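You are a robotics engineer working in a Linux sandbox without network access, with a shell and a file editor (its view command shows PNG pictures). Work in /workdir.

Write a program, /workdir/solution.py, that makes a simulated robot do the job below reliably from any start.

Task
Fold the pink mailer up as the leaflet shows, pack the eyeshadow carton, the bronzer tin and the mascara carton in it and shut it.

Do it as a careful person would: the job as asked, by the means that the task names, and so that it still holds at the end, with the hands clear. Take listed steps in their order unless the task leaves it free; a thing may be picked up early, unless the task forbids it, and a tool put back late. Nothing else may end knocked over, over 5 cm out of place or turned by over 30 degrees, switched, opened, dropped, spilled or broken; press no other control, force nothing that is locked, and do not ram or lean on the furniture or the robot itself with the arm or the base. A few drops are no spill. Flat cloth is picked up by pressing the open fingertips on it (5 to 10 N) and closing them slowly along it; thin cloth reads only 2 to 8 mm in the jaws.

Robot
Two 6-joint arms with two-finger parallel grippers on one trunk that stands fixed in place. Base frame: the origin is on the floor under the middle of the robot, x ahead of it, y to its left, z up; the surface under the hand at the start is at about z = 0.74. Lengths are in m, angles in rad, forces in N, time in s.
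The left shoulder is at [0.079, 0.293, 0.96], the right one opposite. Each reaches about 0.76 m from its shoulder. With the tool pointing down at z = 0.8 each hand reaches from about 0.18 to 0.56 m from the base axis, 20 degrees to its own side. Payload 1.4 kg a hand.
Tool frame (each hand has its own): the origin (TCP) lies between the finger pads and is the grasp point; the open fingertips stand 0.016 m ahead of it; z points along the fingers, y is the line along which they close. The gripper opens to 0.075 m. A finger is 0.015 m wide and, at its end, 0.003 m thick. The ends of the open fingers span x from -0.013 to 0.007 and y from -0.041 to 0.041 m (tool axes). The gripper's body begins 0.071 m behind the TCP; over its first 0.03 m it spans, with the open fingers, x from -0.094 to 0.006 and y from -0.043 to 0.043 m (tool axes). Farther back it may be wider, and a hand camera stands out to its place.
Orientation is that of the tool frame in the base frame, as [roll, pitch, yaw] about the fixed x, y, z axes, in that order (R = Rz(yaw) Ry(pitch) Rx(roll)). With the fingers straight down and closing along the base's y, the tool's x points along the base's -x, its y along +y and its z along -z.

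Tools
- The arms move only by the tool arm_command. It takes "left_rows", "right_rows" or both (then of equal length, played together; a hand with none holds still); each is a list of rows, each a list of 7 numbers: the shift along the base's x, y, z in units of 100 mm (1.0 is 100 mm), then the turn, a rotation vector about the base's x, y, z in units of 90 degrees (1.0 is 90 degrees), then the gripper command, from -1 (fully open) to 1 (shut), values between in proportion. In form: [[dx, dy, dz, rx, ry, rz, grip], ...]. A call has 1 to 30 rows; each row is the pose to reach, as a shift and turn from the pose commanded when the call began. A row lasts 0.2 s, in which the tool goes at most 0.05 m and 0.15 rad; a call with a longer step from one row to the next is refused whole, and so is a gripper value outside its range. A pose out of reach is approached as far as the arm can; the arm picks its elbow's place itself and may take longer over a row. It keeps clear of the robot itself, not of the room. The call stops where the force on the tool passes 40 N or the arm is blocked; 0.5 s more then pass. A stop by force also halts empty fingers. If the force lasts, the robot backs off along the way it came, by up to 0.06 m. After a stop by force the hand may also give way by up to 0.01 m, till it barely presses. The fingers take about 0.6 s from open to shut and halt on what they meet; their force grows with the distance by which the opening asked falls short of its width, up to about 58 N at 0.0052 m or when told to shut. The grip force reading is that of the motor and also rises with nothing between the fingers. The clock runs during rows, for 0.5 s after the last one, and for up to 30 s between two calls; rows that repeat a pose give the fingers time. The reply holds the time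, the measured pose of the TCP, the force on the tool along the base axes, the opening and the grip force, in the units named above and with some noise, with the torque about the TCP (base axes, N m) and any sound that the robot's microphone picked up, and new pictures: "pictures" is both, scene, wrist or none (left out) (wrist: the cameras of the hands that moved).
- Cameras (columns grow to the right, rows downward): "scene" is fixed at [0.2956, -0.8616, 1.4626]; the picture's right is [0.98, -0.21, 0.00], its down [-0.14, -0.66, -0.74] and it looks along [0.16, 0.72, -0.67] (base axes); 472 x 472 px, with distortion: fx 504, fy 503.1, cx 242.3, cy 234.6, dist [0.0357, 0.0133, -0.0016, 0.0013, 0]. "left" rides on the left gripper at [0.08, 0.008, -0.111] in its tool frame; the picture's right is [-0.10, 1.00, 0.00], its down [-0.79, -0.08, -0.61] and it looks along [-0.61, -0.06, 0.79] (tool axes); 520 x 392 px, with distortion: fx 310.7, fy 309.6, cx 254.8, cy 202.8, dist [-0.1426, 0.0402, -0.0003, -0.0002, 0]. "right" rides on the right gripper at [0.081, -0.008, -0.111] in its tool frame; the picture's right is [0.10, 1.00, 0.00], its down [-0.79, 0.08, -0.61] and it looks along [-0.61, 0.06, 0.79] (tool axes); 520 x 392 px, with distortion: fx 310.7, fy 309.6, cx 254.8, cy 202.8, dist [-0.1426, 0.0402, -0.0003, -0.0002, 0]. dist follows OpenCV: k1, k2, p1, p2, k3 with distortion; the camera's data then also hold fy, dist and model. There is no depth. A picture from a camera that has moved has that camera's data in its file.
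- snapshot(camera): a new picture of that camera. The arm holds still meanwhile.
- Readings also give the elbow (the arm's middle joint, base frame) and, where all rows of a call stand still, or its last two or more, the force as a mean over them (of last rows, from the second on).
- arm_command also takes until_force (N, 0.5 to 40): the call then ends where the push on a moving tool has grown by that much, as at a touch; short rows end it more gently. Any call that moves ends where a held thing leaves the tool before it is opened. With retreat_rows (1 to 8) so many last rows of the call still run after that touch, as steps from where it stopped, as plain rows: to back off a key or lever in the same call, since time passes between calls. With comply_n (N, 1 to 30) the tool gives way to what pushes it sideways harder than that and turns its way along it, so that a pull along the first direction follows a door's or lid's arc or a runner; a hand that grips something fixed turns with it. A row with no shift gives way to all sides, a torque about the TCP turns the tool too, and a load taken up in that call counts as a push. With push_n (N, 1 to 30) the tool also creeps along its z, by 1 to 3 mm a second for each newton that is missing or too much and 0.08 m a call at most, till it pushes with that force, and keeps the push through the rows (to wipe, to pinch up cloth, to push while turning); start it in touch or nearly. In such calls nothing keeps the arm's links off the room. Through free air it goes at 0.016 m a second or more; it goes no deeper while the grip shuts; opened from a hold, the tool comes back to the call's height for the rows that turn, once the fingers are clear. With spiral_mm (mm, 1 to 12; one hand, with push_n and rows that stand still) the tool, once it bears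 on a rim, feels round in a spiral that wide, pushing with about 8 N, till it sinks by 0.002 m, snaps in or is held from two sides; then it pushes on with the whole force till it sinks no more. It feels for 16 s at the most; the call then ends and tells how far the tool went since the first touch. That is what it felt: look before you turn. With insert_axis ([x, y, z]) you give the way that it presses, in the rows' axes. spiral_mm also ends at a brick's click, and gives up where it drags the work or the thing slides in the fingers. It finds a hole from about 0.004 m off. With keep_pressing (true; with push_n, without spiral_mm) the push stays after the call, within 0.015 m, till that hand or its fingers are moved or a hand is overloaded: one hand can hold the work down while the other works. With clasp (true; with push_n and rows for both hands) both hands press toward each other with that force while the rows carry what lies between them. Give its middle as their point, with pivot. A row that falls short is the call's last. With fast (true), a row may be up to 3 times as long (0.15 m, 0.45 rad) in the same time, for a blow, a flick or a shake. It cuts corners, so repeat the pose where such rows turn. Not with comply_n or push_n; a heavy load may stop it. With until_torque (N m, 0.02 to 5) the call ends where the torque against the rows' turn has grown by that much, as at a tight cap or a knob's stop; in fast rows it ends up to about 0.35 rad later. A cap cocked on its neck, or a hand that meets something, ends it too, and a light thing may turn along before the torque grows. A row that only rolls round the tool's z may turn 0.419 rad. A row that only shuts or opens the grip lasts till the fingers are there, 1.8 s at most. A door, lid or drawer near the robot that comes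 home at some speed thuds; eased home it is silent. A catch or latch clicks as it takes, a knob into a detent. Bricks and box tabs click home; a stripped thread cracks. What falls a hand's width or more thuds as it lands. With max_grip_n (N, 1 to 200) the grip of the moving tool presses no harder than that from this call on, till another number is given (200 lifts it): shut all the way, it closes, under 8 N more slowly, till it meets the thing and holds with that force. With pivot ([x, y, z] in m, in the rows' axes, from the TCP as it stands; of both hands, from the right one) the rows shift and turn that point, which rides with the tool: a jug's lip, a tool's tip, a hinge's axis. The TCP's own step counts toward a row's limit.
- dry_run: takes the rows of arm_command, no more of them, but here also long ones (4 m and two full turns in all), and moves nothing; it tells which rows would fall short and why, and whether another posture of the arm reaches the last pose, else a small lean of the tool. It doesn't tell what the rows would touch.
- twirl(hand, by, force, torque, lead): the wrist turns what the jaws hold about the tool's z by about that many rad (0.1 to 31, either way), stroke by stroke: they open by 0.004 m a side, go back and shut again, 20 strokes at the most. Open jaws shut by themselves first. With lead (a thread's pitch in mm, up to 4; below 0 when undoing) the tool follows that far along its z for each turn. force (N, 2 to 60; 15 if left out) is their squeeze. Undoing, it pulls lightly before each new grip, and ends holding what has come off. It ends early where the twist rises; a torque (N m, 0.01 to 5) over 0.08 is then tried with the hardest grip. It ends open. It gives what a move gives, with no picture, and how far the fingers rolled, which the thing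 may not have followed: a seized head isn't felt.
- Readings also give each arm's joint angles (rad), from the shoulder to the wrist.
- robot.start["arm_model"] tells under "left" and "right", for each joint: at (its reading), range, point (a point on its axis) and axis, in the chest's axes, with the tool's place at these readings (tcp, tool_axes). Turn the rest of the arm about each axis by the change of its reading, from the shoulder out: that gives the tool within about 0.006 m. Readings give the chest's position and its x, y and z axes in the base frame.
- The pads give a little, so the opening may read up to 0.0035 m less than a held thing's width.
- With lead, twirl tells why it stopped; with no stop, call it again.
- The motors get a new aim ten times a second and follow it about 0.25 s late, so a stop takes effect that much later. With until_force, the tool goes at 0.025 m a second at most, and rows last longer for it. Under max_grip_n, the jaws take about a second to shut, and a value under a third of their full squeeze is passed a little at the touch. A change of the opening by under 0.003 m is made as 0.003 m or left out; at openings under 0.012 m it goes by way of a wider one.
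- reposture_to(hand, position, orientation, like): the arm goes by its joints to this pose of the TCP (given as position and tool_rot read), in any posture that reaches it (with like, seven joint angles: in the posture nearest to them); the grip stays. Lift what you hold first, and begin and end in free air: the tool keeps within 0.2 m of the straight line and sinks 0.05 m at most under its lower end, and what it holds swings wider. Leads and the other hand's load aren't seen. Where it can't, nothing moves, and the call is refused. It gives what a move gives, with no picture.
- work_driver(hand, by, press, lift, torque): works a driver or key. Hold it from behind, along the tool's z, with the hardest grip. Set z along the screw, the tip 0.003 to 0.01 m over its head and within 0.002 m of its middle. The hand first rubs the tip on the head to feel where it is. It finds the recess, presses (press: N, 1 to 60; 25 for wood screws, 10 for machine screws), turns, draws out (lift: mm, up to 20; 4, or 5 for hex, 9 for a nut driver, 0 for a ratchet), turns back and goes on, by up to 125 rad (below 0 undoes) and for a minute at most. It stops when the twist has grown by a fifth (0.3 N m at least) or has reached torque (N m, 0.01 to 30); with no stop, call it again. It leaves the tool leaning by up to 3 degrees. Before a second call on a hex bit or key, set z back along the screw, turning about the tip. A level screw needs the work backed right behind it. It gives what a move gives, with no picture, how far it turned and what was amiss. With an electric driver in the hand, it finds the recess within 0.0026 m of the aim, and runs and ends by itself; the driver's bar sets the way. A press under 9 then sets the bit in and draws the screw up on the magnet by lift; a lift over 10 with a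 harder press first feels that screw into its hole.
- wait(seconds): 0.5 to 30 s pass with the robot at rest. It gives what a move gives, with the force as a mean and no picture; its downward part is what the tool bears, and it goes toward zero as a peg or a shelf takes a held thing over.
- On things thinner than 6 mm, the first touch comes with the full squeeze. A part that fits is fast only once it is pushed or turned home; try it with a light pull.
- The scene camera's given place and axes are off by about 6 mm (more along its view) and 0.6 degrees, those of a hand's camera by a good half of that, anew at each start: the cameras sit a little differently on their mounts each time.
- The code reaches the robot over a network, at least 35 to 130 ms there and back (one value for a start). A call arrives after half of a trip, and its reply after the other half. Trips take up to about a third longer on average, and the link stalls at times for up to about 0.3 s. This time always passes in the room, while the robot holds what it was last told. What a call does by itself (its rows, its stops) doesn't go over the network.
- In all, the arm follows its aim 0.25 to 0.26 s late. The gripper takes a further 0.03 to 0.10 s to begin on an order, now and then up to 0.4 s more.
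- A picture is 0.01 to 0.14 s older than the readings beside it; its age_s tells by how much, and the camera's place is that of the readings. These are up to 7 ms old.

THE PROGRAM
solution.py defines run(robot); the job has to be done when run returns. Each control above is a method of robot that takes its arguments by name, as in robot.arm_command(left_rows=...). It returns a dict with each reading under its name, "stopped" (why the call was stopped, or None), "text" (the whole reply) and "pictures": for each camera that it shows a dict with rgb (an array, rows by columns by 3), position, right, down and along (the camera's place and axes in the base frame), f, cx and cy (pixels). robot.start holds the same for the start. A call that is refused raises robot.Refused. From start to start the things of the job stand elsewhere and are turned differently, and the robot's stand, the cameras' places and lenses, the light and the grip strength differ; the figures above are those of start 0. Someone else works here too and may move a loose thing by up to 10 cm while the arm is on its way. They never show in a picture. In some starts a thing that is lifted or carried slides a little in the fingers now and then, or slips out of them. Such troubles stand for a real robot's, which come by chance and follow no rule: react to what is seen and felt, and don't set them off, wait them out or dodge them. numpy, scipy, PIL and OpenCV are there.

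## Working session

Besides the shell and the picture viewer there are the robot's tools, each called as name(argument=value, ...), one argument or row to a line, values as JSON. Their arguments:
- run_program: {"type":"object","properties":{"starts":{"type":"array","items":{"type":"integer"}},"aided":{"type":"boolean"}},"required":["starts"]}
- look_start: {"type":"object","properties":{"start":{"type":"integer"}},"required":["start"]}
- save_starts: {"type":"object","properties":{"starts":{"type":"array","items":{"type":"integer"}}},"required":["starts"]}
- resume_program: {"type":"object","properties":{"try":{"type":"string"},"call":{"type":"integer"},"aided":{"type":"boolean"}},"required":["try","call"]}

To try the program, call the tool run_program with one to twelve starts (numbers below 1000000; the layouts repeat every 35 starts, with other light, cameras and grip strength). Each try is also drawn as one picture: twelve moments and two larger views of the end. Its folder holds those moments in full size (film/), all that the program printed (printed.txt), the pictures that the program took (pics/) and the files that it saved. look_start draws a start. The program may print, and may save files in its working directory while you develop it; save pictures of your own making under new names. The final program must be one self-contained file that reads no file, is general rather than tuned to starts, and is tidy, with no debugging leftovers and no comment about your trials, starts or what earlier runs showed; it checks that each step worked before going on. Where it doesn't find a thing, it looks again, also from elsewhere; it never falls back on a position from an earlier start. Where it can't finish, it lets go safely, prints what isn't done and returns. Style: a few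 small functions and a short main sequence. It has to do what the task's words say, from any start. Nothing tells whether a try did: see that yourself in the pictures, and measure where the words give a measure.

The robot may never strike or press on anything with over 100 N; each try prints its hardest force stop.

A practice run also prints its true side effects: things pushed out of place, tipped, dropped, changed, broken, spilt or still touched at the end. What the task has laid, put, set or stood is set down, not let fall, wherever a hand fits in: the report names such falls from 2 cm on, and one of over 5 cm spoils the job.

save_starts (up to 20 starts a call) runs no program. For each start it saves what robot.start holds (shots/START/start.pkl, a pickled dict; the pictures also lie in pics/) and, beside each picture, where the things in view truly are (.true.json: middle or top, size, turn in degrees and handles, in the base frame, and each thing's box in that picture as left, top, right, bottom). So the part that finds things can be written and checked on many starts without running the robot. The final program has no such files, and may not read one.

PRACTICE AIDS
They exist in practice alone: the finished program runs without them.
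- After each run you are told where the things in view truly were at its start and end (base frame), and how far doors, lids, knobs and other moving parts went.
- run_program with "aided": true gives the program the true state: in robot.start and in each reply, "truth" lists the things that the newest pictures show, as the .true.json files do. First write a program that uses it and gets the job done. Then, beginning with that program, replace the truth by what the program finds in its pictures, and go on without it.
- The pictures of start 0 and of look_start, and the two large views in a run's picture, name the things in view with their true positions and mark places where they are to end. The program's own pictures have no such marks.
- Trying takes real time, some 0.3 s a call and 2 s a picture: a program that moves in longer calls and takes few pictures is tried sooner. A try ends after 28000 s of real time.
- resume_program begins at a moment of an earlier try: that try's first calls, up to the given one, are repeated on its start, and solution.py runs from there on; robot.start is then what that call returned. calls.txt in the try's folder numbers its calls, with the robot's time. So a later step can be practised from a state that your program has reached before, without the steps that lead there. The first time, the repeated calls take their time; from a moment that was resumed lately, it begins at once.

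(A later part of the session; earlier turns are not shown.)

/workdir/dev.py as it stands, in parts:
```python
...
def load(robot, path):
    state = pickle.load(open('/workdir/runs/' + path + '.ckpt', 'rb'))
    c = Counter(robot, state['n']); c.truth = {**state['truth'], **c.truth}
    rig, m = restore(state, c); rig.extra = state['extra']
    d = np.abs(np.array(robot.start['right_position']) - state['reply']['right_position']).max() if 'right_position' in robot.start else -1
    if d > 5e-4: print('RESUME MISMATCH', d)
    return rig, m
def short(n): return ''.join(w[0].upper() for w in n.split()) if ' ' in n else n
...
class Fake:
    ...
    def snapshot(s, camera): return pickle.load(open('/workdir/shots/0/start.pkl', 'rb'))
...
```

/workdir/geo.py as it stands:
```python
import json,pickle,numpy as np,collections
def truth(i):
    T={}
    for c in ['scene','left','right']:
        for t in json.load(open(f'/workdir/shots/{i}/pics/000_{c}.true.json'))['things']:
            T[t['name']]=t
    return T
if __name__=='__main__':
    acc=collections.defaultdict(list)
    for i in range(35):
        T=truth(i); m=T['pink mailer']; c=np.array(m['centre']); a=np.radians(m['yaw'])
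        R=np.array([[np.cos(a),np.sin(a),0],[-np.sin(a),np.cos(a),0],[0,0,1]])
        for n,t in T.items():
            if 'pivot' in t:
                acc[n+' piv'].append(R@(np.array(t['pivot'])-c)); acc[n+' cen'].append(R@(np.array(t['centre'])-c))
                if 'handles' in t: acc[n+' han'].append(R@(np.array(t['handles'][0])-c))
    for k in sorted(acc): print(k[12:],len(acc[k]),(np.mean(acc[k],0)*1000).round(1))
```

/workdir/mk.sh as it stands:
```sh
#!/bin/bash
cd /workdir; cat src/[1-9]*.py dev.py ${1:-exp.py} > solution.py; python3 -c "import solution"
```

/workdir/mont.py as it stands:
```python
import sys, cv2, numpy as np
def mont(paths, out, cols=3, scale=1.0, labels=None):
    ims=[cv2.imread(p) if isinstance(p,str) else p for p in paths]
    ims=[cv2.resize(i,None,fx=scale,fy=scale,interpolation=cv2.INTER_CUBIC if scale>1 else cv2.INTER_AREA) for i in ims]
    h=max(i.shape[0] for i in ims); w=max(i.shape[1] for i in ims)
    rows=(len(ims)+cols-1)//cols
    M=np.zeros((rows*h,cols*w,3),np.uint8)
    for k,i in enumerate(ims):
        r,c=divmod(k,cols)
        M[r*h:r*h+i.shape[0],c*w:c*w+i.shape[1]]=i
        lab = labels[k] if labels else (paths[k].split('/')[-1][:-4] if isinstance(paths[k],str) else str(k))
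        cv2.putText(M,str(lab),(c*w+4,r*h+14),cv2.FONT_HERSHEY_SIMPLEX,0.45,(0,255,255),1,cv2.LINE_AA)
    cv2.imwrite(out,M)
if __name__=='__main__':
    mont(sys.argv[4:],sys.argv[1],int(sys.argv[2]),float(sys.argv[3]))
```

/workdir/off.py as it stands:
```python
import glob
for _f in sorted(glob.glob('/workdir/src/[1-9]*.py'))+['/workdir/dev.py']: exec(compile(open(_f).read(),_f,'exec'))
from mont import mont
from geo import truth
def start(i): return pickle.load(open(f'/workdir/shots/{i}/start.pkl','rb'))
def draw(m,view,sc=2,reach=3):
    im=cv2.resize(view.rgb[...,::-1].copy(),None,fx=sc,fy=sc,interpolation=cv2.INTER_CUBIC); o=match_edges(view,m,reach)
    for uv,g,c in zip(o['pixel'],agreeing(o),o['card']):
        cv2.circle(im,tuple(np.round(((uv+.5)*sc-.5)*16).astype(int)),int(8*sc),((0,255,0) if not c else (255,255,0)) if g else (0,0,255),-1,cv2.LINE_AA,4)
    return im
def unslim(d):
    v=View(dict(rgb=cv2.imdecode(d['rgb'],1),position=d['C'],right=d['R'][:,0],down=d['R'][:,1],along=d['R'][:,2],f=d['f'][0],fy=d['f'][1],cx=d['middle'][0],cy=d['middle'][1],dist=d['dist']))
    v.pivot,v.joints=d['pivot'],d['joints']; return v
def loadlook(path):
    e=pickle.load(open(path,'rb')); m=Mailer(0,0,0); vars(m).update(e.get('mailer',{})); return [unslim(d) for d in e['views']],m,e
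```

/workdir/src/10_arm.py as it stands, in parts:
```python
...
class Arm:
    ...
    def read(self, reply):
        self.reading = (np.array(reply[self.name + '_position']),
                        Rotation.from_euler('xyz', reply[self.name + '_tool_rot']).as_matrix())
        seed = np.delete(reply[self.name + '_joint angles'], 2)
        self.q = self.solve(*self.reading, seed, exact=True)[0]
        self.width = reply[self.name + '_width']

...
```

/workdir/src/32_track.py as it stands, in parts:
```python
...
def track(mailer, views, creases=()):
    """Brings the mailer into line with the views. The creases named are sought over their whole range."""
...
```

View /workdir/runs/081_start59/film.png

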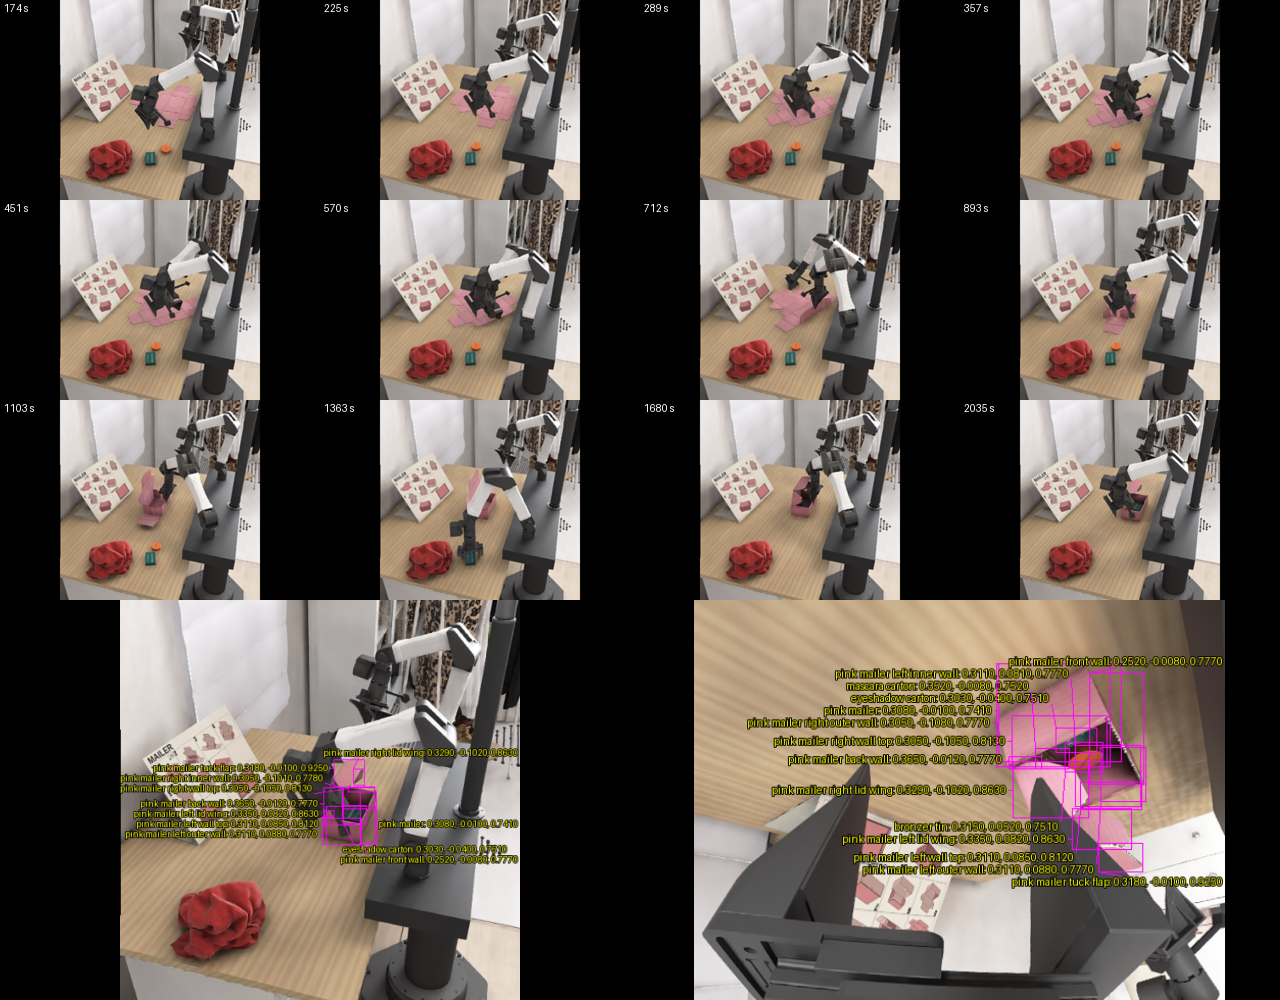

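```bash
cd /workdir && cat > tmp/v81.py <<'EOF'
import sys; sys.path.insert(0,'/workdir')
exec(open('/workdir/off.py').read())
rows=[]
for n in sys.argv[2:]:
    vs,m,e=loadlook(f'/workdir/runs/{sys.argv[1]}/look{int(n):04d}.pkl')
    track(m,vs,e['creases']); print(n,e['creases'],m.centre.round(3),round(m.yaw),{short(k):round(v) for k,v in m.fold.items()})
    ims=[draw(m,v)[::-1,::-1][130:720,60:980] for v in vs]
    rows.append(np.hstack(ims))
im=np.vstack(rows); cv2.imwrite('/workdir/tmp/v.png',cv2.resize(im,None,fx=.8,fy=.8,interpolation=cv2.INTER_AREA))
EOF
cd tmp && python3 v81.py 081_start59 591 603 764; cd ..; cat src/32_track.py src/55_sides.py; grep -n "def persist" -A32 src/*.py | cut -d- -f3-
```

```text
591 ['lid', 'flap'] [0.38  0.001 0.74 ] -92 {'floor': 0, 'front': 91, 'back': 90, 'lid': -1, 'flap': 57, 'ROW': 90, 'RWT': 90, 'RIW': 90, 'RFE': 90, 'RBE': 90, 'RW': 96, 'LOW': 90, 'LWT': 90, 'LIW': 90, 'LFE': 90, 'LBE': 90, 'LW': 122}
603 ['lid', 'flap'] [ 0.3   -0.006  0.74 ] -92 {'floor': 0, 'front': 98, 'back': 88, 'lid': 17, 'flap': 124, 'ROW': 90, 'RWT': 90, 'RIW': 90, 'RFE': 90, 'RBE': 90, 'RW': 97, 'LOW': 90, 'LWT': 90, 'LIW': 90, 'LFE': 90, 'LBE': 90, 'LW': 122}
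764 ['lid', 'flap'] [ 0.301 -0.006  0.74 ] -91 {'floor': 0, 'front': 98, 'back': 90, 'lid': 90, 'flap': 100, 'ROW': 90, 'RWT': 90, 'RIW': 90, 'RFE': 90, 'RBE': 90, 'RW': 83, 'LOW': 90, 'LWT': 90, 'LIW': 90, 'LFE': 90, 'LBE': 90, 'LW': 115}


# ------------------------------------------------------------------------------ following the mailer

COARSE = np.array([[100.0, 0, 100], [0, 100, 76], [0, 0, 1]])  # a small camera without distortion


def votes_of(view):
    """A small picture that is 1 on card, -1 on other things and 0 where a hand or a shadow hides what is there."""
    votes = (2 * view.card - 1).astype(np.float32) * (view.light > view.dark)
    where = cv2.initUndistortRectifyMap(view.K, view.dist, None, COARSE, (200, 152), cv2.CV_32FC1)
    return cv2.remap(cv2.blur(votes, (3, 3)), *where, cv2.INTER_LINEAR)


def unexplained(mailer, views, votes):
    """How many pixels of the small pictures speak against the mailer's silhouette."""
    corners, wrong = mailer.surface(CORNERS), 0
    for view, vote in zip(views, votes):
        seen = (corners - view.C) @ view.R @ COARSE.T
        pixels = np.round(16 * seen[:, :2] / np.maximum(seen[:, 2:], 0.03)).astype(np.int32)
        shape = np.zeros(vote.shape, np.uint8)
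        for outline in np.split(pixels, np.flatnonzero(np.diff(CORNERS[:, 0])) + 1):
            cv2.fillPoly(shape, [outline], 1, shift=4)
        wrong += np.maximum(vote, 0).sum() - vote[shape > 0].sum()
    return wrong


def slid_to_fit(mailer, cost):
    """The mailer, slid and turned on the table till the cost is least."""
    pose, least = np.r_[mailer.centre[:2], mailer.yaw], cost(mailer)
    for size in (24, 10, 4, 2):
        for _ in range(12):
            steps = size * np.array([(x, y, t) for x in (-1, 0, 1) for y in (-1, 0, 1) for t in (-1, 0, 1)]) * (0.001, 0.001, 0.35)
            costs = [cost(mailer.laid(*(pose + step))) for step in steps]
            if min(costs) >= least - 3:
                break
            pose, least = pose + steps[np.argmin(costs)], min(costs)
    return mailer.laid(*pose)


def edge_support(mailer, views):
    """How well the pictures bear out the mailer's edges. One that ought to be plain to see and isn't counts against it."""
    support = 0
    for view in views:
        edges = match_edges(view, mailer, 4)
        plain = (view.light[tuple(edges['pixel'].astype(int).T[::-1])] > view.dark) * np.where(edges['card'], 0.3, 1)
        support += (edges['weight'] * np.exp(-(edges['offset'] / 2) ** 2) - 0.2 * plain).sum()
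    return support


def sought(mailer, expected, cost):
    """The mailer with each crease that is expected at some angle at the one, out of its whole range, that costs least."""
    for name in expected:
        trials = [mailer.folded({name: angle}) for angle in np.arange(-40, 100 if name in ('front', 'back') else 125, 4)]
        if name == 'back' and 'floor' in mailer.loose:
            trials = [each.folded({'floor': 0}) for each in trials] + [mailer.folded({name: tip, 'floor': tip}) for tip in range(4, 60, 4)]
        mailer = min(trials, key=lambda each: cost(each) + 0.2 * abs(each.fold[name] - expected[name]))
    return mailer


def track(mailer, views, creases=()):
    """Brings the mailer into line with the views. The creases named are sought over their whole range."""
    votes, expected = [votes_of(view) for view in views], {name: mailer.fold[name] for name in creases}

    def cost(trial, lenses=views):
        return unexplained(trial, lenses, votes)

    def refined(trial):
        lenses = [copy.copy(view) for view in views]
        fit(trial, lenses, (0.01, 0.05), {name: 6 if name in creases else 3 for name in trial.loose}, reaches=(10, 7, 5, 3, 3))
        return trial, lenses

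    def sought_again(trial, lenses):
        return sought(trial, expected, lambda each: cost(each, lenses) - 3 * edge_support(each, lenses))

    mailer.loose.update(creases)
    starts = [sought(mailer, expected, cost)]
    starts += [mailer.folded({'back': tip, 'floor': tip}) for tip in (0, 15, 30) if 'floor' in mailer.loose]
    rough = slid_to_fit(sought(min((slid_to_fit(start, cost) for start in starts), key=cost), expected, cost), cost)
    found = [refined(sought_again(*refined(trial))) for trial in (rough, copy.deepcopy(mailer))]
    best = max(found, key=lambda each: edge_support(*each) - cost(*each) / 12)[0]
    mailer.centre, mailer.R, mailer.fold = best.centre, best.R, best.fold


# ------------------------------------------------------------------------------ the ears and the side walls

# how the fingers are aimed while an ear stands at an angle
EAR_AIMS = {'back': ((0, 180, 61, 278), (45, 190, 59, 281), (95, 150, 53, 239), (142, 106, 44, 250)),
            'front': ((10, 95, 35, 195), (45, 150, 40, 225), (95, 158, 51, 232), (142, 170, 55, 242))}


def hold_side(rig, arm, mailer):
    """The other hand holds the flat side wall down."""
    return take_hold(rig, rig.other(arm), mailer, (-212 * arm.side, -3), sided(arm, 0, 8, 180), 0.048)


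def fold_ear(rig, arm, mailer, wall):
    """Pushes the ear low down, so that its wall gives little; higher where that leans out, so that the fingertip stays on it."""
    name, higher = f'{arm.name} {wall} ear', np.clip((88 - mailer.fold[wall]) / 3, 0, 5) + 2 * (wall == 'front')

    def goal(angle, force=0, gap=0):
        spot = 135 * arm.side, (np.interp(angle, (0, 60), (65, 71)) + higher) * (1 if wall == 'back' else -1)
        return behind(mailer, {name: angle}, name, spot, sided(arm, *between(angle, EAR_AIMS[wall])), force, gap)

    hold = hold_side(rig, arm, mailer)
    first = goal(min(mailer.fold[name], 60), 0, 16)
    travel(rig, arm, mailer, aside(mailer, first, (45 * arm.side, 0, 40) if wall == 'back' else (10 * arm.side, -25, 80)), max_grip_n=30)
    push_along(rig, arm, [first] + [goal(angle, 1.6) for angle in np.linspace(mailer.fold[name], 150, 9)], hold)
    tr(rig, name + ' ' + where(arm, mailer))
    rig.wait(8)
    path = [goal(angle) for angle in (125, 105, 85, 70)]
    push_along(rig, arm, path + [aside(mailer, path[-1], (60 * arm.side, 0, 60))], hold)
    mailer.fold.update({name: 90, wall: min(mailer.fold[wall], 76)})
    let_go(rig, rig.other(arm), hold)


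def set_upright(rig, arm, mailer):
    """Pushes the back wall in again, which leans out after its ears have been pressed against it."""
    def goal(angle, force=0, gap=0):
        return behind(mailer, {'back': angle}, 'lid', (70 * arm.side, 185), sided(arm, 180, 66, 257), force, gap)

    hold = hold_side(rig, arm, mailer)
    first = goal(mailer.fold['back'] - 4, 0, 17)
    clear = aside(mailer, first, (90 * arm.side, 0, 20))
    travel(rig, arm, mailer, clear, max_grip_n=30)
    push_along(rig, arm, [first, goal(85, 0.4), goal(91, 0.8)], hold)
    rig.wait(6)
    push_along(rig, arm, [goal(84), goal(80, 0, 12), clear], hold)
    mailer.fold['back'] = 88
    let_go(rig, rig.other(arm), hold)


def turn_ears_in(rig, mailer):
    for wall, spot in (('front', WIDE), ('back', HOME)):
        for arm in rig.arms:
            name = f'{arm.name} {wall} ear'
            persist(rig, mailer, lambda: fold_ear(rig, arm, mailer, wall), lambda: mailer.fold[name] > 78, [wall, name], spot)
    persist(rig, mailer, lambda: set_upright(rig, rig.left, mailer), lambda: mailer.fold['back'] > 79, ['back'], HOME)


def under_side(arm, mailer, angle, force=0, u=217):
    axes = leaned(sided(arm, 180, 59, 270), np.interp(angle, (10, 70), (0, 28)))
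    return behind(mailer, {arm.name + ' outer wall': angle}, arm.name + ' outer wall', (u * arm.side, 0), axes, force)


def hold_floor(rig, arm, mailer):
    """The other hand holds the floor down, out of this one's way."""
    return take_hold(rig, rig.other(arm), mailer, (-54 * arm.side, -18), sided(arm, 11, 19, 182))


def start_side(rig, arm, mailer):
    """Bends a side wall up from the table, while the other hand first lifts the mailer and then holds it down."""
    holder, s, target = rig.other(arm), arm.side, mailer.laid(*WIDE)
    under = [aside(target, under_side(arm, target, 4), (s * u, 0, z)) for u, z in ((60, 60), (55, 0), (0, 0))]
    carry(rig, holder, mailer, WIDE, (0, 0, 38), 25 * s, 18, under)
    look(rig, mailer, arms=[holder])
    hold = hold_floor(rig, arm, mailer)
    path = [under_side(arm, mailer, angle, 1) for angle in (10, 25, 45)] + [under_side(arm, mailer, angle) for angle in (30, 12)]
    push_along(rig, arm, path + [aside(mailer, path[-1], (50 * s, 0, 10))], hold)
    mailer.fold[arm.name + ' outer wall'] = 20
    let_go(rig, holder, hold)


def raise_sides(rig, mailer):
    for arm in (rig.right, rig.left):
        name = arm.name + ' outer wall'
        mailer.loose.add(name)
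        persist(rig, mailer, lambda: start_side(rig, arm, mailer), lambda: mailer.fold[name] > 10, [name])


# as the inner wall rolls over: u and z of the inner fingertip and of the outer one, then v and the hand's lean
ROLL = ((81, 118, 119, 53, 0, 28), (60, 105, 103, 44, 0, 28), (48, 83, 102, 48, 0, 28), (49, 58, 102, 44, 0, 28),
        (62, 37, 102, 37, 0, 28), (70, 26, 103, 26, 5, 32), (70, 17, 104, 17, 16, 35))


def astride(arm, mailer, u0, z0, u1, z1, v, lean):
    axes = leaned(sided(arm, 180, np.degrees(np.arctan2(z0 - z1, u1 - u0)), 270), lean)
    return place(mailer, (arm.side * (u0 + u1) / 2, v, (z0 + z1) / 2), axes, min(OPEN, np.hypot(u1 - u0, z1 - z0) / 1000))


def pinch_flat(rig, arm, pinch):
    """Shuts the fingers on the double wall no harder than it takes to bring its halves together. Returns that force."""
    for grip in (7, 9, 11, 14, 18, 24, 32, 45):
        rig.move({arm: [pinch._replace(opening=SHUT)]}, rest=8, max_grip_n=grip)
        if arm.width < 0.0097:
            break
    if arm.width < 0.006:
        raise Trouble(f'the {arm.name} inner wall is not in the fingers')
    return grip


def press_home(rig, arm, mailer):
    """Presses the flat double wall down till its tabs click into the floor, and seats it with the palm of the open hand."""
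    clicks, pinch = rig.clicks, astride(arm, mailer, 85, 17, 103, 17, 16, 35)
    press = aside(mailer, pinch, (0, 0, -7))._replace(push=-31 * UP, at=np.array([0, 0, -0.084]))
    for attempt in range(8):
        grip = pinch_flat(rig, arm, pinch)
        s = f'G{grip} ' + tab(rig, arm)
        if grip <= 14 + 3 * attempt and rig.clicks == clicks:
            with contextlib.suppress(Stopped):
                rig.move({arm: [press._replace(opening=SHUT)]}, rest=10)
            s += ' | ' + tab(rig, arm)
            rig.move({arm: [press._replace(opening=SHUT, push=np.zeros(3))]}, rest=1)
        rig.move({arm: [aside(mailer, pinch, (-3 * arm.side, 0, 3))]}, rest=2)
        if rig.clicks > clicks:
            with contextlib.suppress(Stopped):
                rig.move({arm: [pinch, press]}, rest=4)
            tr(rig, s + f' | seated {tab(rig, arm)} ' + where(arm, mailer))
            rig.move({arm: [pinch]})
            return
        tr(rig, s + f' | {tab(rig, arm)} ' + where(arm, mailer))
    raise Trouble(f'the tabs of the {arm.name} wall do not lock')


def lock_side(rig, arm, mailer, creases):
    """Stands the outer wall up, rolls the inner one over the ears and locks it."""
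    hold = hold_floor(rig, arm, mailer)
    start, u = max(4, mailer.fold[creases[0]] - 8), 217 if mailer.fold[creases[1]] < 30 else 158
    first = under_side(arm, mailer, start, 0, u)
    travel(rig, arm, mailer, aside(mailer, first, (55 * arm.side, 0, 25)))
    path = [aside(mailer, first, (45 * arm.side, 0, 0)), first]
    path += [under_side(arm, mailer, angle, 1, u) for angle in (30, 50, 70, 82) if angle > start]
    push_along(rig, arm, path + [under_side(arm, mailer, 89, 1.3, min(u, 184))], hold)
    rig.move({arm: [astride(arm, mailer, *ROLL[0])]}, rest=3, max_grip_n=15)
    rig.move({arm: [astride(arm, mailer, *knot) for knot in ROLL[1:]]}, step=0.008)
    tr(rig, f'rolled w{arm.width * 1000:.1f} ' + where(arm, mailer))
    mailer.fold.update(zip(creases, (60, 55, 45)))  # as they spring back unless they lock
    mailer.loose.update(creases)
    press_home(rig, arm, mailer)
    mailer.fold.update({name: 90 for name in NAMES if name.startswith(arm.name) and 'wing' not in name})
    mailer.loose = {name for name in mailer.loose if not name.startswith(arm.name)}
    mailer.locked.add(arm.name)
    rig.move({arm: [astride(arm, mailer, 76, 24, 112, 24, 12, 35), astride(arm, mailer, 76, 100, 112, 100, -30, 28)]})
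    let_go(rig, rig.other(arm), hold)


def lock_sides(rig, mailer):
    for arm in rig.arms:
        creases = [f'{arm.name} {name}' for name in ('outer wall', 'wall top', 'inner wall')]
        persist(rig, mailer, lambda: lock_side(rig, arm, mailer, creases),
                lambda: arm.name in mailer.locked and mailer.fold[creases[0]] > 82, creases[:1], WIDE)
        mailer.fold[creases[0]] = 90
        mailer.loose.remove(creases[0])
src/50_fold.py:113:def persist(rig, mailer, step, done, creases=(), spot=None, foot=1):
    """Brings the mailer to the spot, and repeats a step there till a look shows that it has worked."""
    troubles = []
    for _ in range(16):
        if done() or len(troubles) > 4:
            break
        try:
            if spot is None or lies_at(mailer, spot):
                step()
            elif mailer.fold['front'] < 60:
                drag(rig, mailer, spot, foot)
            else:
                carry(rig, rig.left, mailer, spot, (0, 0, 15), lean=6)
        except Trouble as trouble:
            troubles.append(trouble)
            tr(rig, f'TROUBLE {trouble}')
            withdraw(rig)
        look(rig, mailer, creases)
    if not done():
        raise Trouble(troubles[-1] if troubles else 'a step has not worked in several tries')


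# ------------------------------------------------------------------------------ the front and back walls

def flat_spot(foot):
    """Where the flat blank is worked on: as near to HOME as the leaflet lets it lie."""
    return np.clip(foot - 0.275, 0.35, 0.37), 0, np.interp(foot, (0.645, 0.667, 0.682), (-135, -126, -117))


def crack_front(rig, arm, mailer):
    """Starts the front wall's crease: one fingertip holds the floor down while the other one lifts the wall's edge."""
    heel = np.array([22 * arm.side, 16.5 - 70.7 * cos(mailer.fold['front']), CARD])
```

View /workdir/tmp/v.png

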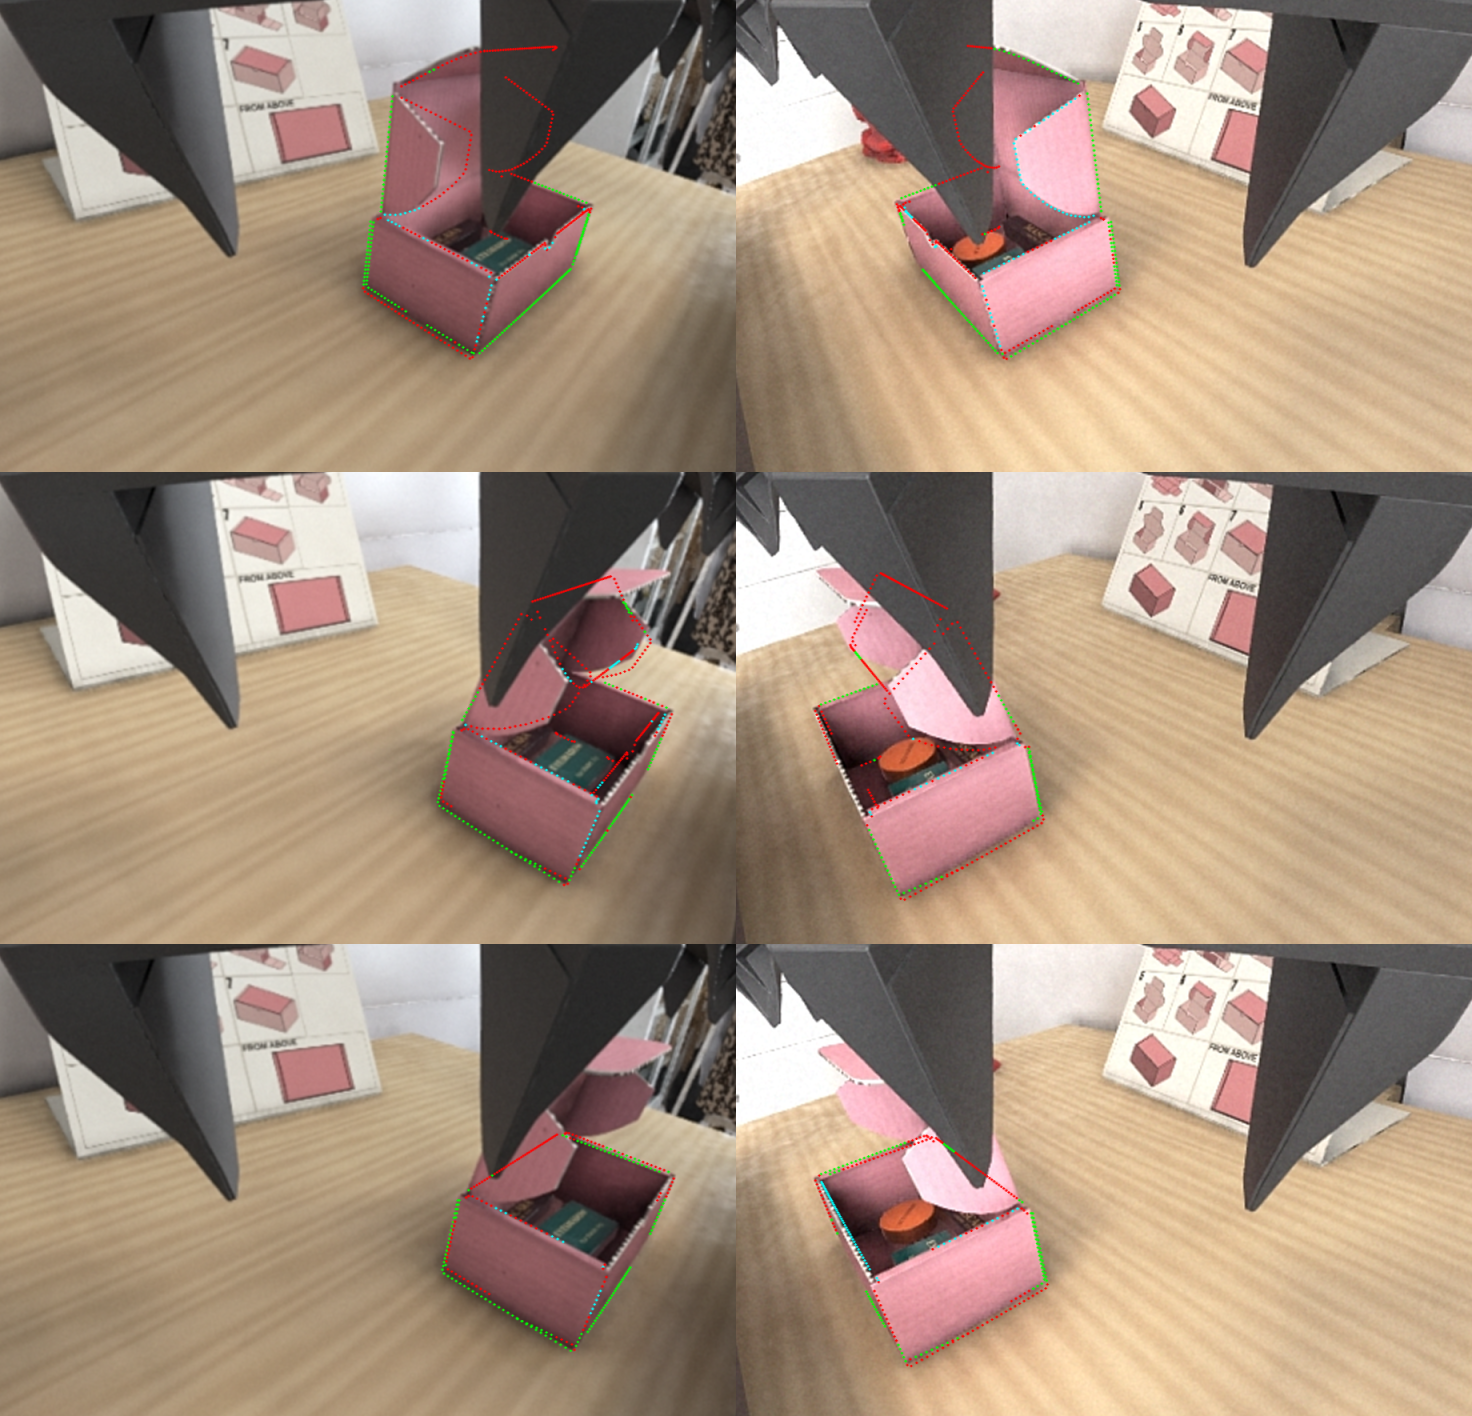

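```bash
cd /workdir && for d in runs/07[4-6]_start*; do echo "$d: $(awk '/# the lid/{f=1} f' $d/log.txt 2>/dev/null | grep -oE '(LLW|RLW|LW|RW)[=:][-0-9/]+|lid down [^ ]*.*e\[[^]]*\]|(left|right) wing|flap bent|# shutting' | sed 's/lid down .*e\[/down[/' | tr '\n' ' ' | cut -c1-260)"; done; sed -n 1,112p src/50_fold.py; cat src/20_model.py; cat > exp3.py <<'EOF'
def run(robot):
    rig, m = load(robot, '081_start59/s10')
    for c in ('left', 'right', 'scene'): rig.robot.snapshot(camera=c)
    print({short(n): t['now'] for n, t in rig.robot.truth.items() if 'now' in t})
EOF
./mk.sh exp3.py
```

```text
runs/074_start1: left wing LLW=157 LLW=93 right wing RLW=157 RLW=93 flap bent # shutting down[ 7.  6. -3.] 
runs/074_start16: 
runs/074_start25: 
runs/074_start27: left wing LLW=157 LLW:88/93 LLW=93 right wing RLW=150 LLW:89/93 RLW=89 flap bent # shutting down[ 6.  6. -3.] 
runs/074_start31: left wing LLW=157 LLW=93 right wing RLW=154 RLW=92 flap bent # shutting down[ 7.  5. -3.] 
runs/074_start6: left wing LLW=156 LLW=93 right wing RLW=156 RLW:40/93 RLW=93 right wing RLW=158 RLW:40/94 RLW=94 right wing RLW=158 RLW:90/95 LLW:89/93 RLW=95 flap bent # shutting down[ 7.  4. -2.] 
runs/075_start2: left wing LLW=156 LLW=93 right wing RLW=152 LLW:89/93 RLW=90 flap bent # shutting down[ 8.  2. -2.] 
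runs/075_start3: left wing LLW=153 LLW=91 right wing RLW=157 RLW:89/93 RLW=93 flap bent # shutting down[ 3. 12. -0.] 
runs/075_start5: left wing LLW=154 LLW=92 right wing RLW=154 RLW=91 flap bent # shutting down[ 5.  9. -2.] 
runs/075_start51: left wing LLW=154 LLW=91 right wing RLW=156 RLW=93 flap bent LLW:87/91 # shutting down[ 4.  9. -2.] LLW:87/91 
runs/075_start60: left wing LLW=153 LLW=91 right wing RLW=162 RLW=96 flap bent # shutting down[ 5.  9. -2.] 
runs/075_start7: left wing LLW=155 LLW=92 right wing RLW=153 RLW=91 flap bent # shutting down[ 9.  7. -4.] 
runs/075_start8: left wing LLW=150 LLW=89 right wing RLW=154 RLW:87/92 LLW:85/89 RLW=92 flap bent LLW:84/88 # shutting down[ 5. 10. -1.] LLW:84/89 
runs/075_start9: 
runs/076_start11: left wing LLW=152 LLW=90 right wing RLW=156 LLW:86/90 RLW=93 flap bent LLW:84/90 # shutting down[ 6.  9. -3.] LLW:84/90 
runs/076_start12: 
runs/076_start13: left wing LLW=157 RLW:0/80 LLW:86/93 LLW=93 LLW:87/93 right wing RLW=144 RLW:118/102 LLW:87/93 RLW=102 flap bent RLW=96 RLW:115/96 LLW:87/93 # shutting RLW:112/96 RLW:110/96 RLW:109/96 RLW:107/96 RLW:103/96 
runs/076_start14: left wing LLW=157 LLW=93 right wing RLW=149 RLW=88 flap bent # shutting down[ 5.  9. -3.] 
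runs/076_start18: left wing LLW=159 LLW=94 right wing RLW=152 LLW:91/94 RLW=90 flap bent # shutting down[ 7.  7. -2.] 
runs/076_start20: left wing LLW=152 LLW=90 right wing RLW=157 LLW:86/90 RLW=93 flap bent RLW=91 # shutting down[ 2. 16. -2.] 
runs/076_start21: left wing LLW=154 LLW=92 right wing RLW=155 LLW:88/92 RLW=92 flap bent # shutting down[ 6.  7. -1.] 
runs/076_start39: left wing LLW=157 LLW=93 right wing RLW=156 RLW:97/93 LLW:88/93 RLW=93 flap bent # shutting down[ 7.  5. -1.] 
runs/076_start44: left wing LLW=158 LLW:90/94 LLW=94 right wing RLW=158 LLW:90/94 RLW=94 flap bent # shutting down[ 7.  7. -1.] 
runs/076_start50: left wing LLW=158 LLW=94 right wing RLW=155 LLW:90/94 RLW=92 flap bent LLW:89/94 # shutting down[ 6.  8. -3.] LLW:89/94 


# ------------------------------------------------------------------------------ handling the mailer

HOME = (0.378, 0, -90)  # where both hands reach round the mailer best: x, y and its turn
WIDE = (0.428, 0, -90)  # where a hand that leans over a side wall stays clear of the robot


def sided(arm, azimuth, tilt, camera):
    """`aimed` in the mailer's frame (0 is u, 90 is v), as written for the right arm, for this arm."""
    return aimed(90 + arm.side * (azimuth - 90), tilt, 90 + arm.side * (camera - 90))


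def place(mailer, uvz, axes, opening=SHUT, push=(0, 0, 0)):
    """A goal that is given in the mailer's frame."""
    return Goal(mailer.world(uvz), mailer.R @ axes, opening, mailer.R @ push)


def behind(mailer, folds, name, spot, axes, force=0, gap=0):
    """The goal of a fingertip that pushes on a panel's outer face while the creases are folded so."""
    R, t = (each[NAMES.index(name)] for each in mailer.folded(folds).frames())
    return Goal(t + R @ np.r_[spot, -3 - gap] / 1000, mailer.R @ axes, SHUT, force * R[:, 2])


def aside(mailer, goal, shift):
    """The goal, so many mm away along the mailer's axes, and without its push."""
    return Goal(goal.p + mailer.R @ shift / 1000, goal.R, goal.opening)


def push_along(rig, arm, path, hold, **options):
    """One hand goes along its path while the other one holds the mailer against it."""
    braced = [hold._replace(push=hold.push - 0.5 * goal.push * (1, 1, 0)) for goal in path]
    rig.move({arm: path, rig.other(arm): braced}, **options)


def take_hold(rig, arm, mailer, spot, axes, opening=SHUT, force=16):
    """Presses the card down with the fingertips."""
    hold = place(mailer, (*spot, CARD), axes, opening, -force * UP)
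    travel(rig, arm, mailer, aside(mailer, hold, -110 * axes[:, 2]), max_grip_n=30)
    rig.move({arm: [aside(mailer, hold, -10 * axes[:, 2]), aside(mailer, hold, (0, 0, 0)), hold]})
    mailer.fold['floor'] = 0
    return hold


def let_go(rig, arm, hold):
    rig.move({arm: [Goal(*hold[:3]), Goal(hold.p - 0.11 * hold.R[:, 2], hold.R, hold.opening)]})


def drag_way(mailer, spot, foot):
    """The flat blank's poses on its way to the spot, short of the leaflet's foot."""
    start = np.r_[mailer.centre[:2], spot[2] + wrapped(mailer.yaw - spot[2])]
    way = [mailer.laid(*pose) for pose in np.linspace(start, spot, 13)]
    for each in way[1:-1]:
        each.centre[0] -= max(0, each.surface(CORNERS)[:, 0].max() + 0.012 - foot)
    return way


def drag(rig, mailer, spot, foot):
    """Slides the flat blank toward the spot, caged between two fingertips in opposite nooks of its outline."""
    def on_table(arm, p, push=(0, 0, 0)):
        tilt, camera = between(p[0], ((0.2, -32, 260), (0.28, -8, 248), (0.35, 5, 240), (0.6, 28, 235)))
        return Goal(p, aimed(0, tilt, camera * arm.side), SHUT, np.array(push))

    sense = 1 if mailer.yaw < -86 else -1
    way = [each for each in drag_way(mailer, spot, foot) if sense * (each.yaw + 90) < 7]
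    paths = {}
    for arm in rig.arms:
        nook = arm.side * np.array([152, 63 * sense, 0])
        points = [mailer.world(nook + 11 * np.sign(nook))] + [each.world(nook) for each in way]
        travel(rig, arm, mailer, raised(on_table(arm, points[0]), 0.05), max_grip_n=30)
        paths[arm] = [on_table(arm, points[0], -press * UP) for press in (0, 2)]
        paths[arm] += [on_table(arm, b, 2.5 * unit(b - a) - 1.5 * UP) for a, b in zip(points, points[1:])]
        paths[arm] += [on_table(arm, points[-1], push * UP) for push in (0, 1.5)]
    mailer.centre, mailer.R = way[-1].centre, way[-1].R
    rig.move(paths, step=0.008)
    tr(rig, 'dragged ' + ' '.join(where(arm, mailer) for arm in rig.arms))
    rig.move({arm: [raised(path[-1], 0.05)] for arm, path in paths.items()})


def carry(rig, arm, mailer, spot, lift=(0, 0, 6), u=0, lean=0, meanwhile=None):
    """Lifts the mailer by its front wall and sets it down at the spot. Meanwhile the other hand may go a way under it."""
    def goal(opening, back=0, lean=0, lift=(0, 0, 0)):
        angle = mailer.fold['front'] - lean
        p = mailer.folded({'front': angle}).on('front', (u, -102, 0))
        tilt = min(90 - angle - mailer.fold['floor'], np.interp(p[0], (0.28, 0.34), (2, 45)))  # the hand stays off the robot
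        axes = mailer.R @ aimed(90, tilt, 90 - 90 * arm.side)
        return Goal(p + (mailer.R @ lift - back * axes[:, 2]) / 1000, axes, opening)

    travel(rig, arm, mailer, goal(0.045, 70), max_grip_n=30)
    rig.move({arm: [goal(0.045)]})
    rig.move({arm: [goal(SHUT)]}, rest=6)
    tr(rig, f'pinched {arm.width * 1000:.1f} ' + where(arm, mailer))
    if arm.width < 0.001:
        raise Trouble('the front wall is not in the fingers')
    path = [goal(SHUT, 0, lean, (0, 0, min(lift[2], 40)))]
    mailer.centre, mailer.R, mailer.fold['floor'] = np.r_[spot[:2], TABLE], yawed(spot[2]), 0
    rig.move({arm: path + [goal(SHUT, 0, lean, lift)]})
    if meanwhile:
        travel(rig, rig.other(arm), mailer.shifted(lift), meanwhile[0])
        rig.move({rig.other(arm): meanwhile[1:]})
    rig.move({arm: [goal(SHUT, 0, 3, (0, 0, 1)), goal(SHUT, 0, mailer.fold['front'] - 93, (0, 0, -1))]})
    mailer.fold['front'] = 88
    rig.move({arm: [goal(0.045)]}, rest=2)
    rig.move({arm: [goal(0.045, 60)]})


def lies_at(mailer, spot):
    """Whether the mailer is near enough to the spot. With a wall half up it is hard to move, and may lie farther off."""
    slack = 2.5 if 10 < mailer.fold['front'] < 60 or 10 < mailer.fold['back'] < 60 else 1
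    return np.linalg.norm(mailer.centre[:2] - spot[:2]) < 0.013 * slack and abs(wrapped(mailer.yaw - spot[2])) < 5 * slack




# ------------------------------------------------------------------------------ the mailer's shape

CARD = 3.0  # The mailer's own measures are in mm: u to its right, v toward its lid, z up from the table.


class Panel:
    """A flat piece of the blank: its outline, which sides of that are cut edges, and its crease."""

    def __init__(self, parent, hinge, out, outline, cuts):
        self.parent, self.cuts = parent, cuts
        self.hinge, self.out = np.r_[hinge, 0.0], np.r_[out, 0.0]
        self.axis = np.cross(self.out, UP)
        self.outline = np.array(outline, float)
        self.mask = np.zeros((460, 520), np.uint8)
        cv2.fillPoly(self.mask, [np.round((self.outline + (260, 140)) * 16).astype(np.int32)], 1, shift=4)


def die_cut():
    def both(half):
        return half + [(-u, v) for u, v in half[::-1] if u]

    notch = [(11, -127.2), (9.5, -121.7), (5.5, -117.7), (0, -116.2)]
    tuck = [(82.7, 237), (82.7, 282), (79.3, 292), (72, 299.6), (63, 302.3)]
    ear = [(95, 59), (142, 59), (146.2, 63), (146.2, 108.2), (123, 123), (95, 125.5)]
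    wing = [(86.8, 129.3), (100, 131.2), (115, 138.8), (130, 152), (141.3, 165.8), (148.3, 177.5), (148.3, 209.5), (86.8, 231)]
    inner = [(176.1, -53), (244, -50.5), (244, -39), (244, -19), (244, 19), (244, 39), (244, 50.5), (176.1, 53)]
    panels = {
        'floor': Panel(None, (0, 56.5), (0, -1), both([(98.3, -56.5), (98.3, 56.5)]), []),
        'front': Panel('floor', (0, -56.5), (0, -1), both([(95, -56.5), (95, -127.2)] + notch), range(1, 9)),
        'back': Panel('floor', (0, 56.5), (0, 1), both([(95, 56.5), (95, 127.4)]), []),
        'lid': Panel('back', (0, 127.4), (0, 1), both([(86.8, 127.4), (86.8, 237)]), []),
        'flap': Panel('lid', (0, 237), (0, 1), both(tuck), range(9))}
    for side, s in (('right', 1), ('left', -1)):
        for name, parent, outline, cuts in (
                ('outer wall', 'floor', [(98.3, -57.6), (169.4, -57.6), (169.4, 57.6), (98.3, 57.6)], [0, 2]),
                ('wall top', side + ' outer wall', [(169.4, -53), (176.1, -53), (176.1, 53), (169.4, 53)], [0, 2]),
                ('inner wall', side + ' wall top', inner, [0, 1, 3, 5, 6]),
                ('front ear', 'front', [(u, -v) for u, v in ear], [0, 2, 3, 4]),
                ('back ear', 'back', ear, [0, 2, 3, 4]),
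                ('wing', 'lid', wing, range(7))):
            panels[side + ' ' + name] = Panel(parent, (s * outline[0][0], 0), (s, 0), np.multiply(outline, (s, 1)), cuts)
    return panels


PANELS = die_cut()
NAMES = list(PANELS)


def carriers(name):
    """The creases that move this panel."""
    return [name] + carriers(PANELS[name].parent) if name else []


CUT, CREASE, SLOT = range(3)


def edge_points():
    """Points along all edges: panel, u, v, the way out of the card (two numbers) and the kind of edge."""
    points = []

    def line(k, a, b, out, kind):
        n = max(1, round(np.linalg.norm(b - a) / 4))
        points.extend([k, *(a + (i + 0.5) / n * (b - a)), *out, kind] for i in range(n))

    for k, panel in enumerate(PANELS.values()):
        outline = panel.outline
        sense = np.sign(cv2.contourArea(outline.astype(np.float32), True))
        for i in panel.cuts:
            a, b = outline[i], outline[(i + 1) % len(outline)]
            line(k, a, b, sense * unit([b[1] - a[1], a[0] - b[0]]), CUT)
        if panel.parent:
            line(k, *outline[np.abs((outline - panel.hinge[:2]) @ panel.out[:2]) < 0.1], -panel.out[:2], CREASE)
    for s, t in ((1, 1), (1, -1), (-1, 1), (-1, -1)):
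        slot = np.array([(89.3, 18.3), (92.7, 18.3), (92.7, 39.7), (89.3, 39.7)]) * (s, t)
        for a, b, out in ((0, 3, (s, 0)), (1, 2, (-s, 0)), (0, 1, (0, t)), (3, 2, (0, -t))):
            line(0, slot[a], slot[b], out, SLOT)
    return np.array(points)


EDGES = edge_points()
MOVED_BY = np.array([[crease in carriers(name) for crease in NAMES] for name in NAMES])
CORNERS = np.array([(k, u, v) for k, panel in enumerate(PANELS.values()) for u, v in panel.outline])
SURFACE = np.array([(k, 4 * u - 260, 4 * v - 140) for k, panel in enumerate(PANELS.values())
                    for v, u in np.argwhere(panel.mask[::4, ::4])])
MASKS = np.array([panel.mask for panel in PANELS.values()], bool)


class Mailer:
    """Where the mailer lies, and how far each crease is folded (degrees). The floor's fold is how far it has tipped back."""

    def __init__(self, x, y, yaw):
        self.centre, self.R = np.array([x, y, TABLE]), yawed(yaw)
        self.fold = dict.fromkeys(NAMES, 0.0)
        self.loose = set()  # the creases that may give a little at any time
        self.locked = set()  # the sides whose tabs have clicked home

    @property
    def yaw(self):
        return np.degrees(np.arctan2(self.R[1, 0], self.R[0, 0]))

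    def folded(self, angles):
        other = copy.deepcopy(self)
        other.fold.update(angles)
        return other

    def shifted(self, uvz):
        other = copy.deepcopy(self)
        other.centre = self.world(uvz)
        return other

    def laid(self, x, y, yaw):
        other = copy.deepcopy(self)
        other.centre, other.R = np.array([x, y, TABLE]), yawed(yaw)
        return other

    def world(self, uvz):
        return self.centre + np.asarray(uvz) @ self.R.T / 1000

    def local(self, point):
        return (point - self.centre) @ self.R * 1000

    def frames(self):
        """Each panel's turn and shift: from a point of the flat blank's middle plane (m) to the room."""
        frames = {None: (self.R, self.world([0, 0, CARD / 2]))}
        for name, panel in PANELS.items():
            R, t = frames[panel.parent]
            bend, hinge = turn(panel.axis * np.radians(self.fold[name])), panel.hinge / 1000
            frames[name] = (R @ bend, t + R @ (hinge - bend @ hinge))
        return tuple(np.array(each) for each in zip(*map(frames.get, NAMES)))

    def on(self, name, uvz):
        """Where a point of the flat blank has got to with its panel."""
        R, t = (each[NAMES.index(name)] for each in self.frames())
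        return t + np.asarray(uvz) @ R.T / 1000

    def surface(self, points=SURFACE):
        """Points all over the card, or those given by panel, u and v."""
        R, t = (each[points[:, 0].astype(int)] for each in self.frames())
        return t + np.einsum('nij,nj->ni', R[:, :, :2], points[:, 1:]) / 1000
```

resume_program(
  try="081_start59",
  call=538,
  aided=true,
)

```text
start 59: the program ran to its end; ended at 1324 s after 3 calls; force stops 0; side effects: none; picture: runs/082_start59/film.png
truly, at the start (base frame, m): pink mailer middle [0.324, -0.085, 0.741], turned -91.0 degrees; eyeshadow carton middle [0.242, 0.227, 0.748], turned 122.0 degrees; pink mailer inside top [0.328, -0.085, 0.743], turned -91.0 degrees; bronzer tin middle [0.369, 0.342, 0.748], turned -96.0 degrees; mascara carton middle [0.388, -0.487, 0.749], turned 164.0 degrees; pink mailer right outer wall middle [0.322, -0.219, 0.741], turned to -0.0 degrees (shut 90.0, open 0.0); pink mailer right front ear middle [0.232, -0.204, 0.741], turned to -0.0 degrees (shut 90.0, open 0.0); pink mailer right wall top middle [0.322, -0.258, 0.741], turned to 0.0 degrees (shut 90.0, open 0.0); pink mailer front wall middle [0.232, -0.084, 0.741], turned to 0.0 degrees (shut 90.0, open 0.0); pink mailer left front ear middle [0.235, 0.036, 0.741], turned to -0.0 degrees (shut 90.0, open 0.0); pink mailer left wall top middle [0.326, 0.087, 0.741], turned to 0.0 degrees (shut 90.0, open 0.0); pink mailer left outer wall middle [0.326, 0.049, 0.741], turned to -0.0 degrees (shut 90.0, open 0.0); pink mailer left inner wall middle [0.326, 0.126, 0.741], turned to 0.0 degrees (shut 90.0, open 0.0); pink mailer right inner wall middle [0.321, -0.296, 0.741], turned to 0.0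 degrees (shut 90.0, open 0.0); pink mailer right back ear middle [0.413, -0.207, 0.741], turned to 0.0 degrees (shut 90.0, open 0.0); pink mailer back wall middle [0.416, -0.087, 0.741], turned to -0.0 degrees (shut 90.0, open 0.0)
truly, at the end (base frame, m): pink mailer middle [0.386, -0.009, 0.741], turned -91.0 degrees; eyeshadow carton middle [0.326, 0.431, 0.748], turned 109.0 degrees; bronzer tin middle [0.325, 0.34, 0.748], turned -80.0 degrees; mascara carton middle [0.423, -0.008, 0.752], turned -91.0 degrees; pink mailer right lid wing middle [0.442, -0.124, 0.867], turned to 0.1 degrees (shut 90.0, open 0.0); pink mailer left lid wing middle [0.446, 0.103, 0.867], turned to 1.3 degrees (shut 90.0, open 0.0); pink mailer left wall top middle [0.388, 0.086, 0.813], turned to 90.1 degrees (shut 90.0, open 0.0); pink mailer right wall top middle [0.384, -0.104, 0.813], turned to 90.3 degrees (shut 90.0, open 0.0); pink mailer left outer wall middle [0.388, 0.089, 0.777], turned to 89.6 degrees (shut 90.0, open 0.0); pink mailer right outer wall middle [0.384, -0.108, 0.777], turned to 89.6 degrees (shut 90.0, open 0.0); pink mailer left inner wall middle [0.388, 0.082, 0.778], turned to 89.4 degrees (shut 90.0, open 0.0); pink mailer right inner wall middle [0.384, -0.101, 0.778], turned to 89.2 degrees (shut 90.0, open 0.0); pink mailer left back ear middle [0.42, 0.085, 0.776], turned to 89.5 degrees (shut 90.0, open 0.0); pink mailer tuck flap middle [0.446, -0.01, 0.954], turned to 0.0 degrees (shut 90.0, open 0.0); pink mailer lid middle [0.444, -0.01, 0.867], turned to -0.5 degrees (shut 90.0, open 0.0); pink mailer front wall middle [0.33, -0.008, 0.777], turned to 90.6 degrees (shut 90.0, open 0.0)
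truly, parts that move: pink mailer right outer wall turns from 90 (shut) to 0 (open) degrees: -0 at the start, -0 to 90.4 on the way, 89.6 at the end; pink mailer right front ear turns from 90 (shut) to 0 (open) degrees: -0 at the start, -25.7 to 159.5 on the way, 89.5 at the end; pink mailer right wall top turns from 90 (shut) to 0 (open) degrees: 0 at the start, -0.1 to 99.4 on the way, 90.3 at the end; pink mailer front wall turns from 90 (shut) to 0 (open) degrees: 0 at the start, 0 to 145.9 on the way, 90.6 at the end; pink mailer left front ear turns from 90 (shut) to 0 (open) degrees: -0 at the start, -25.7 to 156 on the way, 89.5 at the end; pink mailer left wall top turns from 90 (shut) to 0 (open) degrees: 0 at the start, -0.2 to 93.4 on the way, 90.1 at the end; pink mailer left outer wall turns from 90 (shut) to 0 (open) degrees: -0 at the start, -0.2 to 90.5 on the way, 89.6 at the end; pink mailer left inner wall turns from 90 (shut) to 0 (open) degrees: 0 at the start, 0 to 110.1 on the way, 89.4 at the end
RESUME MISMATCH 0.0038000000000000256
{'ROW': 89.6, 'RFE': 89.5, 'RWT': 90.3, 'FW': 90.6, 'LFE': 89.5, 'LWT': 90.1, 'LOW': 89.6, 'LIW': 89.4, 'RIW': 89.2, 'RBE': 89.5, 'BW': -0.0, 'RLW': 0.1, 'LBE': 89.5, 'LLW': 1.3, 'lid': -0.5, 'TF': 0.0}
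```

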